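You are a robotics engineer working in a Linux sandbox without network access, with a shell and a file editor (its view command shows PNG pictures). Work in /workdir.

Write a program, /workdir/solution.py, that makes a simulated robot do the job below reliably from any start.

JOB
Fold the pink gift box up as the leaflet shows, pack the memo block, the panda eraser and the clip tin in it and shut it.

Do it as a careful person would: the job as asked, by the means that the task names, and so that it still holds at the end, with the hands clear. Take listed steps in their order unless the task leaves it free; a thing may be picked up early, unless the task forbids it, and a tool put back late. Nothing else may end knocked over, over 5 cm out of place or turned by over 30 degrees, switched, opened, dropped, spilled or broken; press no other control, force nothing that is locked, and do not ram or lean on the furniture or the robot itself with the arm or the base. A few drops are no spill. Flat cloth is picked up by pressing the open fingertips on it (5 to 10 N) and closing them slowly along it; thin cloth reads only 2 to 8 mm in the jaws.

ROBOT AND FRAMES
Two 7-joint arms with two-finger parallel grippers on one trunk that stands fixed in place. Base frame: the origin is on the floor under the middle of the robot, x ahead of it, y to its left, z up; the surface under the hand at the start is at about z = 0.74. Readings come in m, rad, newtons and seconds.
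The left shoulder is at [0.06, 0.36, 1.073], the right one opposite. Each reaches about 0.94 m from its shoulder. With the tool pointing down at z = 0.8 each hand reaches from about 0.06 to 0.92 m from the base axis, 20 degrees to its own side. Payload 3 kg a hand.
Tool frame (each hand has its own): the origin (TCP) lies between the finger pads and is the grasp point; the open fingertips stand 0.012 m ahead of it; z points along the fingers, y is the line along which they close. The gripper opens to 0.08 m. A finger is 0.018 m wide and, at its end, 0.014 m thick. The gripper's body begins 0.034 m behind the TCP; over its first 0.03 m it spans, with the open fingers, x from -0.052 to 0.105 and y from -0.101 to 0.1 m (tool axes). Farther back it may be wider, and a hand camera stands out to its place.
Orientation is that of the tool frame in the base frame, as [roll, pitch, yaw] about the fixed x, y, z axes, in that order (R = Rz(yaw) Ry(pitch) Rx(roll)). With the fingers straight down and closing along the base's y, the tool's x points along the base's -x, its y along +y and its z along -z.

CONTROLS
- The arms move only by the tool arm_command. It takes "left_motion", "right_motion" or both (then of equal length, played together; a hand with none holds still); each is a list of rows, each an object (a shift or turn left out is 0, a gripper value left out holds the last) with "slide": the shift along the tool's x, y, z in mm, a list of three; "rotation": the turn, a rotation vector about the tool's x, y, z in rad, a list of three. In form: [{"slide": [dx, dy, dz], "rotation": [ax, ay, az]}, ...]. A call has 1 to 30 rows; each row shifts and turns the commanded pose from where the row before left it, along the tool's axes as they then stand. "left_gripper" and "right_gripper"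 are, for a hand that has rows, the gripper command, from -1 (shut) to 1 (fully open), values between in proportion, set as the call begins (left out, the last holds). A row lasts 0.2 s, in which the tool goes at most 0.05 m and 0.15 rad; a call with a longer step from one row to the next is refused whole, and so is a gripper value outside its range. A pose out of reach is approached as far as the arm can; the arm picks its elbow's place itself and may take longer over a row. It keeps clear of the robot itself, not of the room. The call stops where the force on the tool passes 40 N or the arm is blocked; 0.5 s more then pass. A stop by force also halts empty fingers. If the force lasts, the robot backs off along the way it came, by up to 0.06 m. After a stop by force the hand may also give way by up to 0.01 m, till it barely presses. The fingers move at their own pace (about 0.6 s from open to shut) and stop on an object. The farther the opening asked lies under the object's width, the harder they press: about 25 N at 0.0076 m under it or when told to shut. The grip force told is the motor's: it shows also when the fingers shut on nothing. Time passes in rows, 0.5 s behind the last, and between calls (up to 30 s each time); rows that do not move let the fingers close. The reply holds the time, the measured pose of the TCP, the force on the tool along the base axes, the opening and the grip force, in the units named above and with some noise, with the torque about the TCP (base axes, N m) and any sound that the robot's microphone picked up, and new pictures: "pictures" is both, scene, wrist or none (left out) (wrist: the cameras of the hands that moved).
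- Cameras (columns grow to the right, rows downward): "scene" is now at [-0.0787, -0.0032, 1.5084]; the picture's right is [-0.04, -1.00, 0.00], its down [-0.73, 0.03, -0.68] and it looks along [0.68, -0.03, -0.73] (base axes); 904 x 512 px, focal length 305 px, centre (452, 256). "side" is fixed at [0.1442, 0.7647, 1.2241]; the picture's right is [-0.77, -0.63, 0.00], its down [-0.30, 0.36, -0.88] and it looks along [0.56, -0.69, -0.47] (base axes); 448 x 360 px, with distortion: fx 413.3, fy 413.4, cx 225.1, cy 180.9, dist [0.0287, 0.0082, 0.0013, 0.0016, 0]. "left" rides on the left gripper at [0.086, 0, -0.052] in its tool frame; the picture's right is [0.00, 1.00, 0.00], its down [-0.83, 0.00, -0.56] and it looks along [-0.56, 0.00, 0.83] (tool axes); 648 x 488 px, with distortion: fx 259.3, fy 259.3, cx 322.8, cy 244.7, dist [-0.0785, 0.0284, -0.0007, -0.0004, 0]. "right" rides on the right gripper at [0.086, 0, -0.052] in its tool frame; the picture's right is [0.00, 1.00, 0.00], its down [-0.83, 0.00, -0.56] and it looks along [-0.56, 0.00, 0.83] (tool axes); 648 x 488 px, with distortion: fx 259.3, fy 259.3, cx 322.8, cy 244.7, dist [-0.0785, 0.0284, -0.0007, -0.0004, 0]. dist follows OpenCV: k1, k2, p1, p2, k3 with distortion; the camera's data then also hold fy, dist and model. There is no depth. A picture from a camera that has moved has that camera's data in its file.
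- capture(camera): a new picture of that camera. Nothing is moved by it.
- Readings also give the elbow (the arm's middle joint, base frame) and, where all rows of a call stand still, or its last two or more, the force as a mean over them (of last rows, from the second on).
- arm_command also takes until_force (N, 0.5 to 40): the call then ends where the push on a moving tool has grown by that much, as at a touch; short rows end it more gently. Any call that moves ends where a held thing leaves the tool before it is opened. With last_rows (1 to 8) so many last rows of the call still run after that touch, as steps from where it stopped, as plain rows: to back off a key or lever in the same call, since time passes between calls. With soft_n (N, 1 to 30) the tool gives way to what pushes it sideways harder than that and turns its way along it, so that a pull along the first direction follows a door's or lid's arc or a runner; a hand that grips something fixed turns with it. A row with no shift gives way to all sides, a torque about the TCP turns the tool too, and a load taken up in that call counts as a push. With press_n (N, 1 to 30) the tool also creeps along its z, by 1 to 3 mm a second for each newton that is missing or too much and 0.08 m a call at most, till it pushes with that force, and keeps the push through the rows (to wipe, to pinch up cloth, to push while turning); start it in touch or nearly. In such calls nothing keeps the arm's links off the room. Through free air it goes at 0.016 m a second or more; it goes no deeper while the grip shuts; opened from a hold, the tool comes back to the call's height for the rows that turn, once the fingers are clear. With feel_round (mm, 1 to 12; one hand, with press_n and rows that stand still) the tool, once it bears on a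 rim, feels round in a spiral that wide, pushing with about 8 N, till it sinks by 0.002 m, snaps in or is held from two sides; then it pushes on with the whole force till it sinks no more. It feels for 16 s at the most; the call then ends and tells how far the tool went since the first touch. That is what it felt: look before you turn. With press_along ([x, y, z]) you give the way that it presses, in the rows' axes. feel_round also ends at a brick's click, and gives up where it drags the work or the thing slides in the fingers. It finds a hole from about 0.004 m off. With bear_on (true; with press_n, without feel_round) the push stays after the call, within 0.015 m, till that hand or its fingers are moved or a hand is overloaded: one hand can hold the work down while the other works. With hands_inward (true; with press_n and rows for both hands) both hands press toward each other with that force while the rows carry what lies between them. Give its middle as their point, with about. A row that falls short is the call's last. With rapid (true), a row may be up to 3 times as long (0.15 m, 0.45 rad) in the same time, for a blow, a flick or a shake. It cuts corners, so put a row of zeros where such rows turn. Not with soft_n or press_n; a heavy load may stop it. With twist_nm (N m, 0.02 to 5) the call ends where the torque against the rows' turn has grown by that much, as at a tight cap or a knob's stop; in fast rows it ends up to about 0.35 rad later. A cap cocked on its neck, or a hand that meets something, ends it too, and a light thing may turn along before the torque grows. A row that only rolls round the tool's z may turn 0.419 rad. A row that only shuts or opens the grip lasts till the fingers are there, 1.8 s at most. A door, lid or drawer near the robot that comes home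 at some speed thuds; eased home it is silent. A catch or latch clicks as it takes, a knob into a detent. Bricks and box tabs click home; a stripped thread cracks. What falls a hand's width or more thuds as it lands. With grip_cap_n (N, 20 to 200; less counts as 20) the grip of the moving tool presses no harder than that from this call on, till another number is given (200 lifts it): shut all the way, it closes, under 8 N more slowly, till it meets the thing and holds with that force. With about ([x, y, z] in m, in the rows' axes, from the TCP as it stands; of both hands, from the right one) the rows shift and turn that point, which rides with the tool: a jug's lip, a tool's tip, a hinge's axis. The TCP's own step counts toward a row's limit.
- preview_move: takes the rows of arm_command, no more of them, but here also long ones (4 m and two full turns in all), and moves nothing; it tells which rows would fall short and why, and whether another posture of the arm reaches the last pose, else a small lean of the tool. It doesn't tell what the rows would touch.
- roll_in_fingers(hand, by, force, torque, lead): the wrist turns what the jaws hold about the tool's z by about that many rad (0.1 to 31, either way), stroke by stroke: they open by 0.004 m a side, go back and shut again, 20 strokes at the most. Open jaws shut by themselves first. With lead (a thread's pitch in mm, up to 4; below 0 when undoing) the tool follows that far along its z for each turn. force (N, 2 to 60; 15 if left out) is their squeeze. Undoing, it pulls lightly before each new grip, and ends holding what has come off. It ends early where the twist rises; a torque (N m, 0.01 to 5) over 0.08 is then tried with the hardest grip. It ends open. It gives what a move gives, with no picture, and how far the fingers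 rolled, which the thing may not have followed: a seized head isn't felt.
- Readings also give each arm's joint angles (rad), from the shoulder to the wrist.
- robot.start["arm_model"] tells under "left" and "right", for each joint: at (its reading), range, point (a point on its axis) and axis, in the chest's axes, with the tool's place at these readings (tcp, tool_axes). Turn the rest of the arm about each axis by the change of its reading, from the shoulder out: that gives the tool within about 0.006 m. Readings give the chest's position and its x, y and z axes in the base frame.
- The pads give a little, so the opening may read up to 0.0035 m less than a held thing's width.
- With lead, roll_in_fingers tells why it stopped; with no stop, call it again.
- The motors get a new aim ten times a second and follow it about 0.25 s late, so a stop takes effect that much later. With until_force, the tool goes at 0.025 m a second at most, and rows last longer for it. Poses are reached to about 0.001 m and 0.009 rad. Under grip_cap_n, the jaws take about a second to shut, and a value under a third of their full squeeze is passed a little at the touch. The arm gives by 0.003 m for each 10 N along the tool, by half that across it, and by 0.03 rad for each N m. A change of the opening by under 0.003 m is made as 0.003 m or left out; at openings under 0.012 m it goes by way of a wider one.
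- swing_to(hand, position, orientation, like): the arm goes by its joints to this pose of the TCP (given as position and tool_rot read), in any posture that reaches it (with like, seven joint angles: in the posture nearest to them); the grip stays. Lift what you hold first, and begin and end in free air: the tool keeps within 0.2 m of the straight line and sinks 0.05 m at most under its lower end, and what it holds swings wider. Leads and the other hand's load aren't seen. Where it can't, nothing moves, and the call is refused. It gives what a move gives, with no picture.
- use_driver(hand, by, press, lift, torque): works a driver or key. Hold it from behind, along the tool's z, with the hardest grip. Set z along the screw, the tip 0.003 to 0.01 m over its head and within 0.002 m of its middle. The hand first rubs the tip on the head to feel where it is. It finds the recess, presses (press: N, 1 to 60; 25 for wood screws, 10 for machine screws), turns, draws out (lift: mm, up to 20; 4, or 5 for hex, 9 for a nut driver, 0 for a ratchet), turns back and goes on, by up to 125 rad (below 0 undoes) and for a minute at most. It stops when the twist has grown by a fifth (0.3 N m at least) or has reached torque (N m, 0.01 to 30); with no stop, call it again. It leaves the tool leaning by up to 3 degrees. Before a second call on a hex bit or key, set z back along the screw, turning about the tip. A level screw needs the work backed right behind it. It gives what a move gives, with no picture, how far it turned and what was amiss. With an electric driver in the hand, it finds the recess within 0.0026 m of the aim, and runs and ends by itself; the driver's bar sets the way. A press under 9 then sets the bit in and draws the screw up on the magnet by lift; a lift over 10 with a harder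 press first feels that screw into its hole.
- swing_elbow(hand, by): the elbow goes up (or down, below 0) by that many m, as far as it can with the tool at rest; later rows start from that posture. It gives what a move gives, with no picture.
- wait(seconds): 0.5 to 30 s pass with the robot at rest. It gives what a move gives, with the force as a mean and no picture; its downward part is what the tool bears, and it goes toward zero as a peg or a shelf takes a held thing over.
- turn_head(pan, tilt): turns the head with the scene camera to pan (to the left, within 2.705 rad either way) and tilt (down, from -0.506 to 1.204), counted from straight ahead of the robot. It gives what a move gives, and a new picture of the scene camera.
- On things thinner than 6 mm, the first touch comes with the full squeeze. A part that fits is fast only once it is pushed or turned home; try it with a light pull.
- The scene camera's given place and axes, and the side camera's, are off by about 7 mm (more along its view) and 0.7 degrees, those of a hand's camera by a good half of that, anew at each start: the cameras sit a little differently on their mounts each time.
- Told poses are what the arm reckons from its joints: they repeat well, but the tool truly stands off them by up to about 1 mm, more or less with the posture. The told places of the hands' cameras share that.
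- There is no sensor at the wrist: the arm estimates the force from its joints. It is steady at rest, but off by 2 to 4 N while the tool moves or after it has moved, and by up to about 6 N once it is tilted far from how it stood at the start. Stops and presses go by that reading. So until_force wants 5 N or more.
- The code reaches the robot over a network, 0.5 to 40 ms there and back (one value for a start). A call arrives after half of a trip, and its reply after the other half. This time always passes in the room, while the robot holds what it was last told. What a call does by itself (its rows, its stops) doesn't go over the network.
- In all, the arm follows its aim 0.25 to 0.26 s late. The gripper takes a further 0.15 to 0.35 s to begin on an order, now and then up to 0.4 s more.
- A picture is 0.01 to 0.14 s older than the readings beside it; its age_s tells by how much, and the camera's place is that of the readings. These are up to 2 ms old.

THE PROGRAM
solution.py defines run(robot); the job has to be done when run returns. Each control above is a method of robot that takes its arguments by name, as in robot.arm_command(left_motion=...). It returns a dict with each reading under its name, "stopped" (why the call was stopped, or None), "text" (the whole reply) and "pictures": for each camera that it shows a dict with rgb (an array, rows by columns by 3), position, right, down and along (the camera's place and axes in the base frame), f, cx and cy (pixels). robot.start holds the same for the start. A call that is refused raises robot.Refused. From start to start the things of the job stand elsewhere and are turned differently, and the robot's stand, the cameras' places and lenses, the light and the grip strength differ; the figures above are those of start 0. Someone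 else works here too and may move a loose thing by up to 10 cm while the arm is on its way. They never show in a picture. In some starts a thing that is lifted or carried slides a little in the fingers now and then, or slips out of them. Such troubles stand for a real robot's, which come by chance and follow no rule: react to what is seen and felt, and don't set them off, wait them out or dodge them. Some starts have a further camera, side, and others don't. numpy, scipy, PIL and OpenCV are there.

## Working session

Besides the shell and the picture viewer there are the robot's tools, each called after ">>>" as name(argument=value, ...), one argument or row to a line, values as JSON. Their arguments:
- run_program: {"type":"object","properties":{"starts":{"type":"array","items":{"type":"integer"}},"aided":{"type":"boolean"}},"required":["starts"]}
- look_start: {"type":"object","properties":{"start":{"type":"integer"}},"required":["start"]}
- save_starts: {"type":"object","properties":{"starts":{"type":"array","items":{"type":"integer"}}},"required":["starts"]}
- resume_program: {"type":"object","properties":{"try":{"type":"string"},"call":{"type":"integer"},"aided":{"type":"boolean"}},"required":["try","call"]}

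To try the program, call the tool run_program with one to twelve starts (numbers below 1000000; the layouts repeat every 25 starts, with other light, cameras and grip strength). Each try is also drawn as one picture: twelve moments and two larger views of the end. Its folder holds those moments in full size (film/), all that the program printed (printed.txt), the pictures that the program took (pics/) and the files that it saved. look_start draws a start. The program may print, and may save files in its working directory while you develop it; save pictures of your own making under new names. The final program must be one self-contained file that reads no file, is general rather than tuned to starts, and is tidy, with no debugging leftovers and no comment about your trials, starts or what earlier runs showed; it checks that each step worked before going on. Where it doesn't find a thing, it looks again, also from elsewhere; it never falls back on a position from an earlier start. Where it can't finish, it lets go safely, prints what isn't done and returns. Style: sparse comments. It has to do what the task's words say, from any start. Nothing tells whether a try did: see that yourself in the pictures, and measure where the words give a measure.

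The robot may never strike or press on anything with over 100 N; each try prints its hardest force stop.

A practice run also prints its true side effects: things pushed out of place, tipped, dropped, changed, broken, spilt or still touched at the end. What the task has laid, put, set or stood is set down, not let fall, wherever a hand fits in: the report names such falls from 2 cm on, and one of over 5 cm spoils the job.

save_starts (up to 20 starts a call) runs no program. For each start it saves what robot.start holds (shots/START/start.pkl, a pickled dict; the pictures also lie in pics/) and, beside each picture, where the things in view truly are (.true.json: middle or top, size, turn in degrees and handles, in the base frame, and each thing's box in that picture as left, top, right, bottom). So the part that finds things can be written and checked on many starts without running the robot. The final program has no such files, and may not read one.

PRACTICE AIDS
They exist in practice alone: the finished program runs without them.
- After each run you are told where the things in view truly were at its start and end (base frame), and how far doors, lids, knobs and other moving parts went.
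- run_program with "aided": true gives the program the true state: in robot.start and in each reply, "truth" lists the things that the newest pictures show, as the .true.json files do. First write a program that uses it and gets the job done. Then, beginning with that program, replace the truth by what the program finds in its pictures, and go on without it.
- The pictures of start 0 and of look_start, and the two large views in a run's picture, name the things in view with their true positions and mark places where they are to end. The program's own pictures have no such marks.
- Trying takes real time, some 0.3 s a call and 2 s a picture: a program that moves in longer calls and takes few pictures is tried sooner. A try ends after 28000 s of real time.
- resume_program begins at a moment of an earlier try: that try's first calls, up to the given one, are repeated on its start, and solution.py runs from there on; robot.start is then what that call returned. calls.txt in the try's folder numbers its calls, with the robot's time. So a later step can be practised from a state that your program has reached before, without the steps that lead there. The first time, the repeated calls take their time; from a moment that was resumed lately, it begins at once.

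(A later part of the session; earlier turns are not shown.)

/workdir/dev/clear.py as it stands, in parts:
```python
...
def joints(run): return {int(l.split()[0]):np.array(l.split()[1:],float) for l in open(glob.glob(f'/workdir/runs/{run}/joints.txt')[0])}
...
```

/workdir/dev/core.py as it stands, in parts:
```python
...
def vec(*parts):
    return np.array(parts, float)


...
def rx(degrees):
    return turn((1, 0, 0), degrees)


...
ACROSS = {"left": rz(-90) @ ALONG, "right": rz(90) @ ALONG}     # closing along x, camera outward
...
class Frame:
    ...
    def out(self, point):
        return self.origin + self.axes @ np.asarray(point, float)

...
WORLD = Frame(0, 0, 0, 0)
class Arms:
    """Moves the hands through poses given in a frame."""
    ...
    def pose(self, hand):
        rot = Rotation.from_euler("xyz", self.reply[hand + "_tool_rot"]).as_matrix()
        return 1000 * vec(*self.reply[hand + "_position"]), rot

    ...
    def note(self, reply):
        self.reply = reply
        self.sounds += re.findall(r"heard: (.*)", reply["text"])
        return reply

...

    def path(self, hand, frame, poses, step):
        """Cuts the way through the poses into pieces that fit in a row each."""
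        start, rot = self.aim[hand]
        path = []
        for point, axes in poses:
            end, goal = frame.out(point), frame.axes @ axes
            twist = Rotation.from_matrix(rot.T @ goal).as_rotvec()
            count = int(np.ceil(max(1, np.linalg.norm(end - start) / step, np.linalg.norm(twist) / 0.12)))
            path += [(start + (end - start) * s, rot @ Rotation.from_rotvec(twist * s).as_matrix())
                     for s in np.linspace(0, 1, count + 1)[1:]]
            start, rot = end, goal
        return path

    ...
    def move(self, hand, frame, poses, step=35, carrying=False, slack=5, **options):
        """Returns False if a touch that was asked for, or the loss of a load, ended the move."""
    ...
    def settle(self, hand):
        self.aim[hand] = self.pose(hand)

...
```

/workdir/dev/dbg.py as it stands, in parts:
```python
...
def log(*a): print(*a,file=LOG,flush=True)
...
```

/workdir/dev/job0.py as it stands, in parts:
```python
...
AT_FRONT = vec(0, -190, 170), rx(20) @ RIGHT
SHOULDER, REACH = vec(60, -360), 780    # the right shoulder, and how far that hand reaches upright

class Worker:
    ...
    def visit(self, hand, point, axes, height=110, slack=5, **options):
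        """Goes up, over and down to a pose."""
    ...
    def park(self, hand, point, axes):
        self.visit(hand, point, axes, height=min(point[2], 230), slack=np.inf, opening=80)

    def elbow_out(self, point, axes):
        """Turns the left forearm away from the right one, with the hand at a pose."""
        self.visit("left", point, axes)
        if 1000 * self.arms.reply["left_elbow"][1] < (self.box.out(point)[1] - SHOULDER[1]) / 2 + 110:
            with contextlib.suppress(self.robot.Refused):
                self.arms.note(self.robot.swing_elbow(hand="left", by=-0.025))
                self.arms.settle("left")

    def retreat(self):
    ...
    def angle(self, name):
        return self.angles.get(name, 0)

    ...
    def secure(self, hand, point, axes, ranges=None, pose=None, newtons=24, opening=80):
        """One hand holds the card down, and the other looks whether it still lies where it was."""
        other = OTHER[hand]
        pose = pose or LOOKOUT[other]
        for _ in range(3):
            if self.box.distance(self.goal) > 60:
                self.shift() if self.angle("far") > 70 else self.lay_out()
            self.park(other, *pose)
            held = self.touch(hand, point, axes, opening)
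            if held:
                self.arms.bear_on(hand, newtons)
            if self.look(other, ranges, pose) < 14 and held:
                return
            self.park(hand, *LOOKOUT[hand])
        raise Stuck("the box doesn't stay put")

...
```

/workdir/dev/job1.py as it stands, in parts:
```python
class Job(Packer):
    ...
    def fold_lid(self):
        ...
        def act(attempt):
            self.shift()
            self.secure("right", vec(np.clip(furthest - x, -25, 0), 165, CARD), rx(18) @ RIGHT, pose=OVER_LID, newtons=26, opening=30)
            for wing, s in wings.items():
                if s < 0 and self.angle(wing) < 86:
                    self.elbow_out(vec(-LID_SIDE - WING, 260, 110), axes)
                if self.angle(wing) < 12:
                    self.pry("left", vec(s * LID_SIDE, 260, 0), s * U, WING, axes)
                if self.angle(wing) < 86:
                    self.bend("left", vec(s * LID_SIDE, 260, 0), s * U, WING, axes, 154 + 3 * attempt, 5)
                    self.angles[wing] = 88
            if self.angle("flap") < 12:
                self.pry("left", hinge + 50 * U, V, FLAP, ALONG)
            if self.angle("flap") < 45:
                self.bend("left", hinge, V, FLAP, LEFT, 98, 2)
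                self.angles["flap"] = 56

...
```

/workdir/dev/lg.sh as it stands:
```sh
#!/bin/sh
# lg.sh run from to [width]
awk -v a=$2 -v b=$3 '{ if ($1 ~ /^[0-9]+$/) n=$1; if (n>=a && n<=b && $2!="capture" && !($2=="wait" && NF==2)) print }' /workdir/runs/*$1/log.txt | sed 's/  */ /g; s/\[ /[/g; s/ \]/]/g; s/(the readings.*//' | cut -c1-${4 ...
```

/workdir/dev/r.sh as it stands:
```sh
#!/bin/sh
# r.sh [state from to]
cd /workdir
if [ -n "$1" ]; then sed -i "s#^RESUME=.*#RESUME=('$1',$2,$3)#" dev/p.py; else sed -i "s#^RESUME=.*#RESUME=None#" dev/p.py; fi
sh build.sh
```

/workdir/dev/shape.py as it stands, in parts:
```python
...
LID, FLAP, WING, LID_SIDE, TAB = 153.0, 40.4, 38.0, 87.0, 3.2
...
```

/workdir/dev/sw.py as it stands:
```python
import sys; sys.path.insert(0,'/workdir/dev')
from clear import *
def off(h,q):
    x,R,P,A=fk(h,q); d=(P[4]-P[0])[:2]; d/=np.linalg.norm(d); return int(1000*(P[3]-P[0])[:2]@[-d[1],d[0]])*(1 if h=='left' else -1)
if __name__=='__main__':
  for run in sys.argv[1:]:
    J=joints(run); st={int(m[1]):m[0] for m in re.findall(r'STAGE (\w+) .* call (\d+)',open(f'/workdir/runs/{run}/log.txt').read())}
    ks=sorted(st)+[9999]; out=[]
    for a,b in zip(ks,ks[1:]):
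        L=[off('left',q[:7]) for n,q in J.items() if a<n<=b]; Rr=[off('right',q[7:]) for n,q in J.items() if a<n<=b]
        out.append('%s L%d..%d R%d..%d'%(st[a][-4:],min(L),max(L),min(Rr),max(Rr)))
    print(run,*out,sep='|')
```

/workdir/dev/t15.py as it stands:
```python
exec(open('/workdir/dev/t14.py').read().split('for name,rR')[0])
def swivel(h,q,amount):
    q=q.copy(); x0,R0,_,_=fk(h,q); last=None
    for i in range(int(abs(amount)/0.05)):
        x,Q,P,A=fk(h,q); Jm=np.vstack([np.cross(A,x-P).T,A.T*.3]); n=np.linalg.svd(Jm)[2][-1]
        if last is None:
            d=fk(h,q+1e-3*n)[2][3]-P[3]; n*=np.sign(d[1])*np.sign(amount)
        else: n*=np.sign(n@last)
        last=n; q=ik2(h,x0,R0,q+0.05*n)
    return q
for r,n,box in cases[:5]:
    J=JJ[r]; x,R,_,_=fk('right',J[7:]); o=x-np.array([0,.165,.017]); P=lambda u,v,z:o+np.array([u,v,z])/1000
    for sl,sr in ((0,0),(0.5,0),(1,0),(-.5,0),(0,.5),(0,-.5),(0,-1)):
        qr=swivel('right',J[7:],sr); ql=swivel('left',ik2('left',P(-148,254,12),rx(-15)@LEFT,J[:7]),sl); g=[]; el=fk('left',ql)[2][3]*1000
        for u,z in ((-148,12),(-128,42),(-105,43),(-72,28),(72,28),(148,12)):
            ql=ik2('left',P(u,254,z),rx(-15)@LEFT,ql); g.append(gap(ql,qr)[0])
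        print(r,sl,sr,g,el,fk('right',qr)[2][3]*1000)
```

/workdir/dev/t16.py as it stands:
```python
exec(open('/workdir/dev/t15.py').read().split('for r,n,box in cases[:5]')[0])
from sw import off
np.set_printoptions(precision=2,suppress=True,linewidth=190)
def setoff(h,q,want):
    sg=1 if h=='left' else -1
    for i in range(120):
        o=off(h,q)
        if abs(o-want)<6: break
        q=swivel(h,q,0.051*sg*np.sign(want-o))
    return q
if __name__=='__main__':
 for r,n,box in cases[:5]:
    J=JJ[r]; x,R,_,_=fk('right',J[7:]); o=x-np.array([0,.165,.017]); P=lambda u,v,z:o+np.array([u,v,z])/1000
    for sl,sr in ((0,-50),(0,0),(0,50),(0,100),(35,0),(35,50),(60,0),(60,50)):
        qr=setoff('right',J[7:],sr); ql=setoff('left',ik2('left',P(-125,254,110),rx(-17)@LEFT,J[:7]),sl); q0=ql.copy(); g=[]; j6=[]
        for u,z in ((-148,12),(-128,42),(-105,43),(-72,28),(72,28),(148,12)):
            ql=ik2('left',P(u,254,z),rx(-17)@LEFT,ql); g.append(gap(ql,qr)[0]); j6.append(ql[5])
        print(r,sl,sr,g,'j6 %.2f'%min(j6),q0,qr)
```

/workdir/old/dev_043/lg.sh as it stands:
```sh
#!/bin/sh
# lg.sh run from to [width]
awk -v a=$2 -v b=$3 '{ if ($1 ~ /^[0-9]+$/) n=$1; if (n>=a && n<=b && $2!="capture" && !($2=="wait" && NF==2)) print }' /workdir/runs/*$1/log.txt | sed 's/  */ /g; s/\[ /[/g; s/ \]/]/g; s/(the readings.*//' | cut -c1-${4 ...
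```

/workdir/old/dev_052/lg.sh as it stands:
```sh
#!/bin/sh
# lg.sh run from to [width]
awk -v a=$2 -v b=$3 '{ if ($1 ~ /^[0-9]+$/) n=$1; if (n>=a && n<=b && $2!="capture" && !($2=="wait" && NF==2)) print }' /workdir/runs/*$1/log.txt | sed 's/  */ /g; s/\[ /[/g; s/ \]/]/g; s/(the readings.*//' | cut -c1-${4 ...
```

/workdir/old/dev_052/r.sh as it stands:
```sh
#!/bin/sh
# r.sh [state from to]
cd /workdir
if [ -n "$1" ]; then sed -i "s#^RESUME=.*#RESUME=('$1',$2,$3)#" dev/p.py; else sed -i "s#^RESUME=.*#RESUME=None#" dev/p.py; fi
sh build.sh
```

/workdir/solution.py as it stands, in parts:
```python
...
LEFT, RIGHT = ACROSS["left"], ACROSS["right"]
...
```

```bash
cd /workdir; grep -h -E "^(281|282) " runs/055_start19/log.txt | cut -c1-420; grep -E "^ *(279|280|281|282|283)" runs/055_start19/calls.txt | cut -c1-700; grep -E "^(273|274|275|279|280|281|282|283|284|285) " runs/055_start19/joints.txt; grep -v "^$" runs/055_start19/printed.txt | head -20; ls runs/055_start19 | grep -v pkl; dev/lg.sh 055_start19 284 310 130
```

```text
281 l [-140.9  255.5   16.4] e[-4.5  0.4  1.4]  F [1 0 0] w10 |o1 [ 4 -1  2] -0  llw=1 stopped in row 6 (left hand): the force on the tool passed its limit at 40 N (the readings are from after the stop); the commanded pose is now the measured one
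282 l [-141.1  254.7   14.4] e[  -0.2   -0.8 -135.6]  F [ 0 -1  0] w0 |o2 [4 0 1] -0   stopped in row 1 (left hand): the force on the tool passed its limit at 40 N (the readings are from after the stop); the commanded pose is now the measured one
279 539.7 s arm_command
280 541.4 s arm_command
281 543.1 s arm_command
282 543.7 s arm_command
283 544.7 s arm_command
273 -0.585 0.016 0.606 2.744 0.663 0.473 -2.157 0.874 1.114 -0.026 1.203 0.398 0.616 -1.014
274 -1.618 0.346 1.463 2.779 -0.15 0.379 -1.583 0.874 1.114 -0.026 1.204 0.398 0.616 -1.014
275 -0.995 0.459 0.784 2.786 -0.25 0.103 -1.574 0.874 1.114 -0.026 1.203 0.398 0.616 -1.014
279 -0.881 0.487 0.67 2.773 -0.269 0.047 -1.562 0.874 1.114 -0.026 1.203 0.398 0.616 -1.014
280 -0.876 0.492 0.67 2.761 -0.267 0.059 -1.557 0.874 1.115 -0.028 1.201 0.398 0.616 -1.012
281 -0.901 0.494 0.688 2.763 -0.269 0.061 -1.562 0.871 1.11 -0.026 1.206 0.394 0.616 -1.011
282 -0.89 0.499 0.679 2.759 -0.269 0.061 -1.56 0.873 1.11 -0.024 1.206 0.394 0.614 -1.011
283 -0.89 0.499 0.679 2.759 -0.269 0.059 -1.56 0.874 1.056 -0.026 1.241 0.386 0.634 -1.0
284 -0.89 0.499 0.679 2.759 -0.269 0.059 -1.56 0.876 0.855 -0.04 1.312 0.344 0.757 -0.946
285 -2.053 0.435 1.881 2.836 -0.246 0.497 -1.482 0.874 0.855 -0.04 1.311 0.344 0.759 -0.946
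INJECT roll
RETREAT Stuck('injected') call 194
HARD at call 281
RETREAT Stuck('stopped in row 6 (left hand): the force on the tool passed its limit at 40 N (the r call 281
HARD at call 282
INJECT local
all done t=924
calls.txt
film
film.png
joints.txt
log.txt
pics
printed.txt
solution.py
284 r [1.2 165.2 149.7] F [1 1 -1] w30 |o2 [4 0 2] -0 
285 l [-141.6 255.2 150.5] F [1 -1 -1] w10 |o2 [4 0 2] -0 
286 r [1.1 165.6 150.6] F [1 1 -1] w30 |o1 [4 0 2] -0 
287 l [-1. 280.4 201.1] F [0 0 0] w80 |o2 [4 0 2] -0 
FIT v27 left good 125 0.89 at [569.5 81.9] -0.5 doubt [0.4 0.3 0.1] err [0.2 0.5] -0.0 far wing=88(88.4) near wing=3(0.9) flap=1(0
290 l [-1.6 280.8 201.3] e[-1.6 0.8 1.3] F [0 0 0] w80 |o1 [-1 -1 2] 1 
291 r [0.8 164.2 73.4] F [-1 1 1] w30 |o1 [-1 -1 2] 1 
292 r [-0.1 164.5 22.5] F [-1 1 -1] w30 |o1 [-1 -1 2] 1 
293 r [0.5 165.8 17.5] e[0.5 0.8 8.8] F [-1 2 0] w30 |o1 [0 0 2] 1 TOUCH
294 r [1.8 167. 17.2] F [-5 -2 26] w30 |o1 [1 1 2] -0 
295 l [-1.6 280.5 202.4] e[-1.6 0.5 2.4] F [1 1 1] w80 |o26 [1 1 2] -0 
296 l [0.1 280. 200.] F [0 1 0] w80 |o26 [1 1 2] -0 
FIT v28 left good 105 0.74 at [570.7 83.3] -0.5 doubt [0.8 0.2 0.2] err [0.1 0.6] 0.0 
299 l [-124.4 259.7 109.6] F [0 -1 0] w80 |o27 [0 0 2] -1 
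300 l [-144.6 255. 29.4] F [1 -1 -1] w0/20N |o28 [0 0 2] 0 
301 l [-144.8 255. 19.2] F [1 -1 0] w0/20N |o27 [0 0 2] 0 
302 l [-145.5 254.9 14.8] e[-0. -0.2 5.1] F [1 0 -1] w0/19N |o26 [0 0 2] 0 TOUCH
303 l [-144.9 255.8 15.2] F [1 0 0] w0/20N |o27 [0 0 2] 0 
304 l [-144.9 255.8 15.2] F [1 0 0] w0/20N |o26 [0 0 2] 0 
305 l [-140.2 255.4 15.2] e[-9.7 0.3 -0.1] F [0 0 -1] w0/20N |o25 [0 0 2] -1 TOUCH
306 l [-138.2 255.5 14.5] e[-3. 0.4 -0.7] F [-9 3 0] w0/20N |o24 [0 0 2] -1 llw=0 
307 l [-138.2 255.5 14.5] e[-3. 0.4 -1.1] F [-9 2 -1] w0/19N |o24 [0 0 2] -1 
308 l [-136.2 255.7 24.] e[-2.6 0.6 -1.7] F [-8 2 -5] w0/20N |o26 [1 0 2] -1 llw=14 
309 l [-131.6 255.4 34.5] e[-2.7 0.3 -1.2] F [-8 2 -3] w0/20N |o25 [1 0 2] -1 llw=29 
310 l [-124.7 255.4 43.6] e[-3.1 0.3 -0.3] F [-9 2 2] w0/19N |o25 [1 0 2] -1 llw=45 
```

```bash
cd /workdir; cat > dev/t18.py <<'EOF'
import sys; sys.path.insert(0,'/workdir/dev')
from sw import *
import os
np.set_printoptions(precision=2,suppress=True,linewidth=190)
for d in sorted(glob.glob('/workdir/runs/05[35]_*')):
    run=os.path.basename(d); J=joints(run); L=open(d+'/log.txt').read(); a=L.find('STAGE fold_lid'); b=L.find('DONE fold_lid')
    if a<0: continue
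    for m in re.finditer(r'^(\d+) l \[ *(-14\d\.\d*) +(25\d\.\d*) +(1\d\.\d*) *\](.*)',L[a:b],re.M):
        n=int(m[1])
        if 'TOUCH' in m[5] and float(m[2])<-143.5 or 'passed' in m[5]: print(run,n,J[n][:7],off('left',J[n][:7]),(fk('left',J[n][:7])[0]*1000).round(),'HARD' if 'passed' in m[5] else '')
EOF
python dev/t18.py; grep -l HARD runs/05[35]*/printed.txt; grep -h -A1 "^HARD" runs/05[35]*/log.txt | grep -v -e HARD -e "^--" | cut -c1-110
```

```text
053_start20 381 [-0.58  0.38  0.45  2.77  0.12  0.05 -1.84] 54 [419. 374. 753.] 
053_start3 402 [-0.25  0.35  0.35  2.73  0.69  0.09 -2.18] 38 [423. 340. 758.] HARD
053_start7 279 [-0.45  0.38  0.47  2.77  0.32  0.03 -1.91] 57 [418. 336. 754.] 
055_start19 277 [-0.9   0.5   0.68  2.77 -0.27  0.06 -1.57] 104 [419. 337. 754.] 
055_start19 281 [-0.9   0.49  0.69  2.76 -0.27  0.06 -1.56] 104 [423. 336. 756.] HARD
055_start19 282 [-0.89  0.5   0.68  2.76 -0.27  0.06 -1.56] 104 [423. 336. 755.] HARD
055_start19 302 [-0.96  0.54  0.69  2.72 -0.52  0.1  -1.39] 112 [428. 339. 754.] 
055_start20 248 [-1.02  0.5   0.69  2.76 -0.3   0.11 -1.64] 104 [417. 374. 754.] 
055_start4 373 [ 1.13  0.61 -0.95  2.63  1.55  0.77 -2.77] -151 [418. 337. 754.] 
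055_start7 354 [-0.91  0.5   0.68  2.77 -0.3   0.06 -1.56] 105 [416. 338. 754.] 
055_start7 357 [-0.92  0.5   0.69  2.77 -0.29  0.06 -1.55] 105 [416. 337. 755.] HARD
055_start7 377 [-0.99  0.53  0.69  2.74 -0.58  0.1  -1.36] 112 [420. 343. 754.] 
runs/053_start2/printed.txt
runs/053_start20/printed.txt
runs/053_start3/printed.txt
runs/053_start4/printed.txt
runs/053_start7/printed.txt
runs/055_start19/printed.txt
runs/055_start20/printed.txt
runs/055_start3/printed.txt
runs/055_start4/printed.txt
runs/055_start7/printed.txt
271 l [-74.4 254.   35.4] e[-2.3  0.5  6.8]  F [0 2 4] w0/20N |o8 [ 3 -2  2] -1  llw=136 the left forearm lean
60 l [-142.2   55.5   41.4] e[-8.7  0.5 -8.2]  F [1 2 1] w0/28N |o6 [4 2 2] -1  fw=1 ls=7 bw=0 stopped in row 
215 r [  0.6 -77.4  22. ] e[ 0.6 -4.4  4.3]  F [-1 -1  0] w9/37N |o5 [1 1 2] 0  iw=110 wt=70 lfe=90 rfe=90 ls=
312 r [  0.8 -70.   18.6] e[0.8 3.  0.9]  F [-1  1 -1] w9/37N |o7 [1 8 2] 0  iw=97 wt=84 rbe=91 rs=89 heard: c
357 l [-146.6  253.    31.8] e[-1.1 -0.5  2.8]  F [2 1 2] w0/28N |o3 [2 0 1] 0  llw=1 the left forearm leant o
275 l [-93.9 252.4  42.4] e[-21.8  -1.   13.8]  F [-1  1  0] w0/16N |o6 [ 6 -6  2] -5  llw=63 the left forearm
303 l [-76.  253.4  39. ] e[-4.6 -0.1 11.8]  F [-1  0  5] w0/18N |o3 [-1 -2  2] -2  llw=126 the left forearm l
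402 l [-144.4  253.7   17.5] e[0.1 0.3 1.7]  F [2 0 0] w0/18N |o3 [ 1 -3  1] -1   the left forearm leant on so
40 l [ 4.5 31.1 15.2]  ea7 F [-1  3  0] w80 |o1 [4 0 1] 2   stopped in row 10 (left hand): the force on the to
227 r [  2.4 -68.4  41.8] e[ 2.4 -1.6 12.1] ea4 F [1 3 1] w31 |o3 [2 1 2] -0  wt=96 iw=39 rfe=90 lfe=90 stoppe
256 r [  1.1 -66.9  39.7] e[ 1.1 -0.1 22. ]  F [ 0 -1  3] w43/28N |o8 [2 4 1] 0   stopped in row 3 (right hand
297 r [  0.4 -76.9  20.4] e[ 0.4 -3.9  2.7]  F [ 1 -1  0] w9/30N |o3 [2 1 2] -0  iw=119 wt=61 stopped in row 2
66 l [-151.6   56.6   12.9] e[-5.6  1.6  0.1]  F [0 0 3] w0/29N |o5 [3 1 1] -1   stopped in row 10 (right hand
292 l [-78.9 253.7  38.8] e[-6.8  0.2 10.2]  F [-4 -1  7] w0/31N |o2 [ 2 -3  2] -1  llw=124 the left forearm l
321 l [-75.  253.8  35.8] e[-3.6  0.3  8.6]  F [0 3 6] w0/31N |o4 [ 1 -3  2] -1  llw=135 the left forearm lean
281 l [-140.9  255.5   16.4] e[-4.5  0.4  1.4]  F [1 0 0] w10 |o1 [ 4 -1  2] -0  llw=1 stopped in row 6 (left 
282 l [-141.1  254.7   14.4] e[  -0.2   -0.8 -135.6]  F [ 0 -1  0] w0 |o2 [4 0 1] -0   stopped in row 1 (left 
199 r [  1.1 -76.7  19.1] e[ 1.1 -3.7  1.4]  F [-1  1  0] w9/37N |o3 [3 2 2] 0  iw=100 wt=80 ls=89 heard: clic
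296 l [  0.8 294.7  27.2]   F [2 3 0] w3/37N |o3 [0 2 2] 0  lf=70 stopped in row 1 (right hand): the force on 
277 r [ -0.6 -75.4  19.1] e[-0.6 -2.4  1.4]  F [ 1 -1  3] w9/23N |o2 [-1  5  2] 0  wt=80 stopped in row 2 (lef
78 l [162.   55.4  49.9] e[ 1.   0.4 22.2]  F [0 3 0] w9 |o2 [0 1 1] 0   stopped in row 10 (left hand): the fo
352 l [-144.1  255.1   44.9] e[ 1.4 -0.  15.2]  F [-1 -1  0] w0/24N |o5 [ 3 -1  2] 1   left hand out of reach,
231 r [  2.6 -76.6  22.2] e[ 2.6 -3.6  4.5]  F [0 1 1] w9/40N |o5 [3 2 2] -1  iw=110 rfe=90 lfe=90 stopped in 
283 r [  0.4 -74.4  19.1]   F [ 0 -1  2] w9/40N |o3 [0 4 2] -0  wt=80 rbe=90 stopped in row 2 (left hand): the
357 l [-144.3  255.2   15. ] e[-13.8   0.1  -0.1]  F [0 1 4] w10 |o3 [ 2 -2  2] 0   stopped in row 3 (left han
358 l [-143.9  254.4   14.7] e[   0.4   -0.8 -135.3]  F [0 0 3] w0 |o2 [ 2 -2  2] 0   stopped in row 1 (left h
425 l [ -1.  293.6  26.4]   F [0 1 3] w2/40N |o3 [1 1 1] 0  lf=70 stopped in row 1 (right hand): the force on 
```

```bash
cd /workdir; cat dev/core.py > solution.py; cat >> solution.py <<'EOF'

def run(robot):
    np.set_printoptions(precision=2,suppress=True,linewidth=190)
    a=Arms(robot); LEFT,RIGHT=ACROSS['left'],ACROSS['right']
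    def show(t,h):
        r=a.reply; print(t,'t=%.1f'%r['time'],vec(*r[h+'_joint angles']),vec(*r[h+'_elbow']),a.pose(h)[0].round(1),r['stopped'])
    def sw(h,like):
        try: a.note(robot.swing_to(hand=h,position=a.reply[h+'_position'],orientation=a.reply[h+'_tool_rot'],like=like)); a.settle(h); show('like %s'%like,h)
        except robot.Refused as e: print('refused',e)
    a.move('left',WORLD,[(vec(560,500,1000),LEFT)]); show('start','left')
    for like in ([0,0.3,0,2.2,0,0.7,-1.6],[0.6,0.3,-0.6,2.2,0,0.7,-1.6],[-0.6,0.3,0.6,2.2,0,0.7,-1.6],[0,0.3,0,2.2,0,0.7,-1.6]): sw('left',like)
    a.move('right',WORLD,[(vec(560,250,940),rx(18)@RIGHT)]); show('start','right')
    for like in ([0.58,1.0,0.4,1.2,-0.25,0.6,-0.68],[1.1,1.0,-0.4,1.2,0.9,0.7,-1.2],[0.3,1.2,0.9,1.2,-0.9,0.7,-0.4],[0.58,1.0,0.4,1.2,-0.25,0.6,-0.68]): sw('right',like)
    a.move('right',WORLD,[(vec(560,250,800),rx(18)@RIGHT)]); show('down','right')
    print(a.reply['text'][:300])
EOF
```

```text
(no output)
```

>>> run_program(
  starts=[0],
  aided=true,
)

```text
start 0: the program ran to its end; ended at 22 s after 11 calls; force stops 0; side effects: none; picture: runs/056_start0/film.png
truly, at the start (base frame, m): pink gift box middle [0.591, 0.111, 0.741], turned -13.0 degrees; memo block middle [0.663, -0.159, 0.753], turned 112.0 degrees; pink gift box inside top [0.591, 0.113, 0.743], turned -13.0 degrees; panda eraser middle [0.587, -0.185, 0.752], turned 103.0 degrees; clip tin middle [0.746, -0.131, 0.753], turned 109.0 degrees; pink gift box left side middle [0.478, 0.136, 0.741], turned to 0.0 degrees (shut 90.0, open 0.0); pink gift box left back ear middle [0.501, 0.239, 0.741], turned to 0.0 degrees (shut 90.0, open 0.0); blue present tray middle [0.67, -0.157, 0.746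], turned 19.0 degrees; pink gift box back wall middle [0.614, 0.215, 0.741], turned to -0.0 degrees (shut 90.0, open 0.0); pink gift box left front ear middle [0.454, 0.031, 0.741], turned to -0.0 degrees (shut 90.0, open 0.0); pink gift box front wall middle [0.568, 0.007, 0.741], turned to -0.0 degrees (shut 90.0, open 0.0); pink gift box left lid wing middle [0.533, 0.339, 0.741], turned to 0.0 degrees (shut 90.0, open 0.0); pink gift box wall top middle [0.562, -0.02, 0.741], turned to -0.0 degrees (shut 90.0, open 0.0); pink gift box inner wall middle [0.556, -0.047, 0.741], turned to 0.0 degrees (shut 90.0, open 0.0); pink gift box lid middle [0.636, 0.313, 0.741], turned to 0.0 degrees (shut 90.0, open 0.0); pink gift box right side middle [0.704, 0.086, 0.741], turned to 0.0 degrees (shut 90.0, open 0.0)
truly, at the end (base frame, m): pink gift box middle [0.591, 0.111, 0.741], turned -13.0 degrees; memo block middle [0.663, -0.159, 0.753], turned 112.0 degrees; pink gift box inside top [0.591, 0.113, 0.743], turned -13.0 degrees; panda eraser middle [0.587, -0.185, 0.752], turned 103.0 degrees; clip tin middle [0.746, -0.131, 0.753], turned 109.0 degrees; pink gift box left back ear middle [0.501, 0.239, 0.741], turned to 0.0 degrees (shut 90.0, open 0.0); pink gift box back wall middle [0.614, 0.215, 0.741], turned to -0.0 degrees (shut 90.0, open 0.0); pink gift box left lid wing middle [0.533, 0.339, 0.741], turned to 0.0 degrees (shut 90.0, open 0.0); pink gift box lid middle [0.636, 0.313, 0.741], turned to 0.0 degrees (shut 90.0, open 0.0); pink gift box left side middle [0.478, 0.136, 0.741], turned to 0.0 degrees (shut 90.0, open 0.0); pink gift box right back ear middle [0.727, 0.189, 0.741], turned to 0.0 degrees (shut 90.0, open 0.0); pink gift box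 right lid wing middle [0.74, 0.293, 0.741], turned to 0.0 degrees (shut 90.0, open 0.0); pink gift box lid flap middle [0.657, 0.407, 0.741], turned to 0.0 degrees (shut 90.0, open 0.0); pink gift box right side middle [0.704, 0.086, 0.741], turned to 0.0 degrees (shut 90.0, open 0.0); pink gift box front wall middle [0.568, 0.007, 0.741], turned to -0.0 degrees (shut 90.0, open 0.0); pink gift box left front ear middle [0.454, 0.031, 0.741], turned to -0.0 degrees (shut 90.0, open 0.0)
truly, parts that move: pink gift box left side turns from 90 (shut) to 0 (open) degrees: 0 at the start, 0 to 0 on the way, 0 at the end; pink gift box left back ear turns from 90 (shut) to 0 (open) degrees: 0 at the start, 0 to 0 on the way, 0 at the end; pink gift box back wall turns from 90 (shut) to 0 (open) degrees: -0 at the start, -0 to -0 on the way, -0 at the end; pink gift box left front ear turns from 90 (shut) to 0 (open) degrees: -0 at the start, -0 to -0 on the way, -0 at the end; pink gift box front wall turns from 90 (shut) to 0 (open) degrees: -0 at the start, -0 to -0 on the way, -0 at the end; pink gift box left lid wing turns from 90 (shut) to 0 (open) degrees: 0 at the start, 0 to 0 on the way, 0 at the end; pink gift box wall top turns from 90 (shut) to 0 (open) degrees: -0 at the start, -0 to -0 on the way, -0 at the end; pink gift box inner wall turns from 90 (shut) to 0 (open) degrees: 0 at the start, 0 to 0 on the way, 0 at the end
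start t=3.4 [ 0.12  0.   -0.39  2.26  0.    0.88 -1.85] [0.14 0.38 1.39] [ 559.9  500.7 1000.3] None
like [0, 0.3, 0, 2.2, 0, 0.7, -1.6] t=4.7 [ 0.12  0.   -0.39  2.26  0.    0.88 -1.85] [0.14 0.38 1.39] [ 560.   500.2 1000.3] None
like [0.6, 0.3, -0.6, 2.2, 0, 0.7, -1.6] t=5.9 [ 0.12  0.   -0.39  2.26  0.    0.88 -1.85] [0.14 0.38 1.39] [ 560.   500.2 1000.2] None
like [-0.6, 0.3, 0.6, 2.2, 0, 0.7, -1.6] t=7.7 [ 0.12  0.   -0.39  2.26  0.    0.88 -1.85] [0.14 0.38 1.39] [ 560.   500.2 1000.2] None
like [0, 0.3, 0, 2.2, 0, 0.7, -1.6] t=9.1 [ 0.12  0.   -0.39  2.26  0.    0.88 -1.85] [0.14 0.38 1.39] [ 560.   500.2 1000.2] None
start t=13.1 [ 0.54  0.83  0.44  1.31 -0.15  0.81 -0.67] [ 0.29 -0.18  1.23] [559.6 250.1 939.1] None
like [0.58, 1.0, 0.4, 1.2, -0.25, 0.6, -0.68] t=14.0 [ 0.59  0.82  0.37  1.32 -0.08  0.81 -0.7 ] [ 0.28 -0.18  1.23] [559.7 250.2 939.1] None
like [1.1, 1.0, -0.4, 1.2, 0.9, 0.7, -1.2] t=15.9 [ 1.16  0.84 -0.45  1.28  0.68  0.92 -1.05] [ 0.21 -0.11  1.23] [559.2 250.9 938.9] None
like [0.3, 1.2, 0.9, 1.2, -0.9, 0.7, -0.4] t=19.1 [ 0.24  1.05  0.95  1.28 -0.72  0.93 -0.41] [ 0.33 -0.23  1.19] [559.2 250.9 939.3] None
like [0.58, 1.0, 0.4, 1.2, -0.25, 0.6, -0.68] t=20.7 [ 0.61  0.81  0.35  1.32 -0.05  0.81 -0.71] [ 0.28 -0.18  1.23] [559.4 251.4 939. ] None
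down t=22.2 [ 0.63  1.04  0.32  1.28 -0.09  0.62 -0.74] [ 0.3  -0.16  1.16] [559.6 249.4 800.1] None
time: 22.2
left_position: [0.5601, 0.5001, 1.0002]
left_tool_rot: [3.141, 0.0, 1.569]
left_force: [1.4, 0.8, -0.1]
left_wrist_torque: [-0.09, 0.23, 0.25]
left_gripper_width: 0.08
left_gripper_force: 0.1
left_joint angles: [0.117, 0.002, -0.389, 2.262, 0.0, 0.878, -1.847]
left_elbow: [0.1401, 0.3819,
```

```bash
cd /workdir; cat > dev/t19.py <<'EOF'
exec(open('/workdir/dev/t16.py').read().split("if __name__")[0])
def near(h,q,like):
    best=[]
    for sg in (1,-1):
        p=q.copy()
        for i in range(45):
            best.append((np.linalg.norm(p-like),p.tolist())); p=swivel(h,p,0.051*sg)
    return np.array(min(best)[1])
for run,ns in (('055_start0',(52,269,327)),('055_start3',(100,361,400,572)),('055_start19',(51,287,353)),('055_start12',(63,280,346,492)),('055_start20',(44,241))):
    J=joints(run)
    for n in ns:
        q=J[n]; out=[]
        for like in ([0.58,1.0,0.4,1.2,-0.25,0.6,-0.68],[0.45,1.1,0.6,1.2,-0.45,0.65,-0.55]):
            p=near('right',q[7:],np.array(like)); out.append((off('right',p),gap(q[:7],p)[0]))
        print(run,n,q[7:],off('right',q[7:]),gap(q[:7],q[7:]),out)
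EOF
python dev/t19.py
```

```text
055_start0 52 [ 0.33  0.88  0.4   1.81 -0.23  0.29 -0.66] 68 (24, 'fore', 'wrist') [(68, 24), (88, 24)]
055_start0 269 [ 0.86  1.1   0.    1.23  0.36  0.6  -0.99] 0 (26, 'fore', 'wrist') [(49, 26), (65, 26)]
055_start0 327 [ 0.15  0.64  0.45  2.06  0.98  0.34 -1.99] 66 (16, 'hand', 'fore') [(167, 83), (181, 83)]
055_start3 100 [ 0.46  0.89  0.2   1.61 -0.13  0.62 -1.08] 30 (45, 'fore', 'fore') [(52, 58), (79, 69)]
055_start3 361 [ 0.97  1.11 -0.15  1.21  0.57  0.64 -1.1 ] -17 (24, 'fore', 'fore') [(50, 68), (65, 71)]
055_start3 400 [ 0.44  0.6   0.14  2.01  1.17  0.47 -2.09] 20 (17, 'hand', 'fore') [(160, 89), (160, 89)]
055_start3 572 [-0.07  0.75  0.71  2.08  0.47  0.2  -1.62] 116 (10, 'hand', 'fore') [(160, 80), (174, 102)]
055_start19 51 [ 0.32  1.1   0.47  1.35 -0.21  0.62 -1.03] 63 (39, 'fore', 'wrist') [(63, 39), (83, 39)]
055_start19 287 [ 0.88  0.85 -0.04  1.31  0.34  0.76 -0.95] -4 (26, 'fore', 'fore') [(50, 58), (72, 67)]
055_start19 353 [ 0.18  0.65  0.41  2.03  0.99  0.35 -1.99] 60 (14, 'hand', 'fore') [(163, 79), (176, 79)]
055_start12 63 [ 0.52  1.15  0.33  1.19 -0.06  0.63 -0.94] 37 (29, 'fore', 'wrist') [(48, 29), (67, 29)]
055_start12 280 [ 0.89  1.39  0.    0.68  0.27  0.83 -0.84] 0 (30, 'fore', 'wrist') [(14, 30), (19, 30)]
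055_start12 346 [ 0.41  0.74  0.22  1.8   0.96  0.46 -1.88] 32 (23, 'hand', 'fore') [(144, 78), (160, 78)]
055_start12 492 [ 0.23  0.81  0.46  1.78  0.62  0.35 -1.61] 70 (9, 'hand', 'fore') [(134, 75), (150, 96)]
055_start20 44 [ 0.39  1.13  0.46  1.3  -0.24  0.61 -0.88] 58 (26, 'fore', 'wrist') [(55, 26), (75, 26)]
055_start20 241 [ 0.78  1.24  0.18  0.98  0.07  0.69 -0.81] 15 (27, 'fore', 'wrist') [(33, 27), (45, 27)]
```

```bash
cd /workdir; cat > dev/t20.py <<'EOF'
exec(open('/workdir/dev/t19.py').read().split("for run,ns")[0])
for run,ns in (('055_start0',(327,)),('055_start3',(400,)),('055_start12',(346,492))):
    J=joints(run)
    for n in ns:
        q=J[n]
        for o in (60,90,120,150,180):
            p=setoff('right',q[7:],o); print(run,n,o,p,gap(q[:7],p))
EOF
python dev/t20.py
```

```text
055_start0 327 60 [ 0.17  0.63  0.42  2.06  1.    0.35 -2.  ] (15, 'hand', 'fore')
055_start0 327 90 [ 0.03  0.68  0.57  2.08  0.83  0.28 -1.9 ] (23, 'hand', 'fore')
055_start0 327 120 [-0.12  0.74  0.71  2.11  0.57  0.21 -1.72] (41, 'hand', 'fore')
055_start0 327 150 [-0.28  0.84  0.81  2.14  0.12  0.16 -1.38] (76, 'hand', 'fore')
055_start0 327 180 [-0.42  0.98  0.89  2.12 -0.5   0.2  -0.93] (83, 'hand', 'wrist')
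055_start3 400 60 [ 0.22  0.63  0.38  2.04  1.    0.37 -2.  ] (24, 'hand', 'fore')
055_start3 400 90 [ 0.05  0.68  0.56  2.06  0.8   0.28 -1.88] (33, 'hand', 'fore')
055_start3 400 120 [-0.12  0.75  0.71  2.1   0.49  0.21 -1.67] (54, 'hand', 'fore')
055_start3 400 150 [-0.27  0.84  0.81  2.12  0.04  0.17 -1.34] (89, 'hand', 'fore')
055_start3 400 180 [-0.43  1.    0.91  2.09 -0.57  0.23 -0.89] (89, 'hand', 'wrist')
055_start12 346 60 [ 0.26  0.77  0.38  1.82  0.79  0.39 -1.79] (32, 'hand', 'fore')
055_start12 346 90 [ 0.1   0.82  0.55  1.84  0.53  0.32 -1.63] (48, 'hand', 'fore')
055_start12 346 120 [-0.05  0.89  0.69  1.87  0.21  0.28 -1.4 ] (71, 'hand', 'fore')
055_start12 346 150 [-0.21  1.02  0.82  1.86 -0.28  0.28 -1.06] (78, 'hand', 'wrist')
055_start12 346 180 [-0.35  1.19  0.97  1.82 -0.77  0.38 -0.75] (78, 'hand', 'wrist')
055_start12 492 60 [ 0.28  0.79  0.41  1.78  0.68  0.36 -1.65] (5, 'hand', 'fore')
055_start12 492 90 [ 0.14  0.84  0.55  1.8   0.44  0.31 -1.5 ] (21, 'hand', 'fore')
055_start12 492 120 [-0.01  0.92  0.7   1.82  0.08  0.28 -1.25] (50, 'hand', 'fore')
055_start12 492 150 [-0.17  1.05  0.84  1.8  -0.41  0.31 -0.91] (91, 'hand', 'fore')
055_start12 492 180 [-0.32  1.25  1.02  1.75 -0.89  0.44 -0.63] (104, 'hand', 'wrist')
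```

```bash
cd /workdir; cp -r dev old/dev_055; python - <<'EOF'
def sub(f,a,b):
    s=open('dev/'+f).read(); assert s.count(a)==1,(f,a); open('dev/'+f,'w').write(s.replace(a,b))
sub('core.py','''-1, 1))
        reply''','''-1, 1))
            options["grip_cap_n"] = 200 if opening else 24
        reply''')
sub('job0.py','''    def elbow_out(self, point, axes):
        """Turns the left forearm away from the right one, with the hand at a pose."""
        self.visit("left", point, axes)
        if 1000 * self.arms.reply["left_elbow"][1] < (self.box.out(point)[1] - SHOULDER[1]) / 2 + 110:
            with contextlib.suppress(self.robot.Refused):
                self.arms.note(self.robot.swing_elbow(hand="left", by=-0.025))
                self.arms.settle("left")
''','''    def elbows_out(self):
        """Turns the forearms away from each other, with the hands at rest."""
        reply, (point, axes) = self.arms.reply, self.arms.pose("left")
        wrist, elbow = (joint[:2] - SHOULDER * (1, -1) for joint in (point - 250 * axes[:, 2], 1000 * vec(*reply["left_elbow"])))
        if np.linalg.det([wrist, elbow]) < -12 * np.linalg.norm(wrist):
            self.arms.swing("left", self.robot.swing_elbow, by=0.1)
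        if reply["right_joint angles"][2] < 0.3 or reply["right_joint angles"][4] > 0.2:
            self.arms.swing("right", self.robot.swing_to, position=reply["right_position"],
                            orientation=reply["right_tool_rot"], like=ELBOW_OUT)
''')
sub('job0.py','''SHOULDER, REACH''','''ELBOW_OUT = [0.58, 1.0, 0.4, 1.2, -0.25, 0.6, -0.68]
SHOULDER, REACH''')
sub('job0.py','''            self.park(other, *pose)
            held''','''            self.park(other, *pose)
            if hand == "right":
                self.visit(hand, vec(point[0], point[1], 120), axes, opening=opening)
                self.elbows_out()
            held''')
sub('core.py','''    def path(self''','''    def swing(self, hand, control, **options):
        with contextlib.suppress(self.robot.Refused):
            self.note(control(hand=hand, **options))
            self.settle(hand)

    def path(self''')
sub('job1.py','''                if s < 0 and self.angle(wing) < 86:
                    self.elbow_out(vec(-LID_SIDE - WING, 260, 110), axes)
''','')
EOF
dev/r.sh
```

```text
(no output)
```

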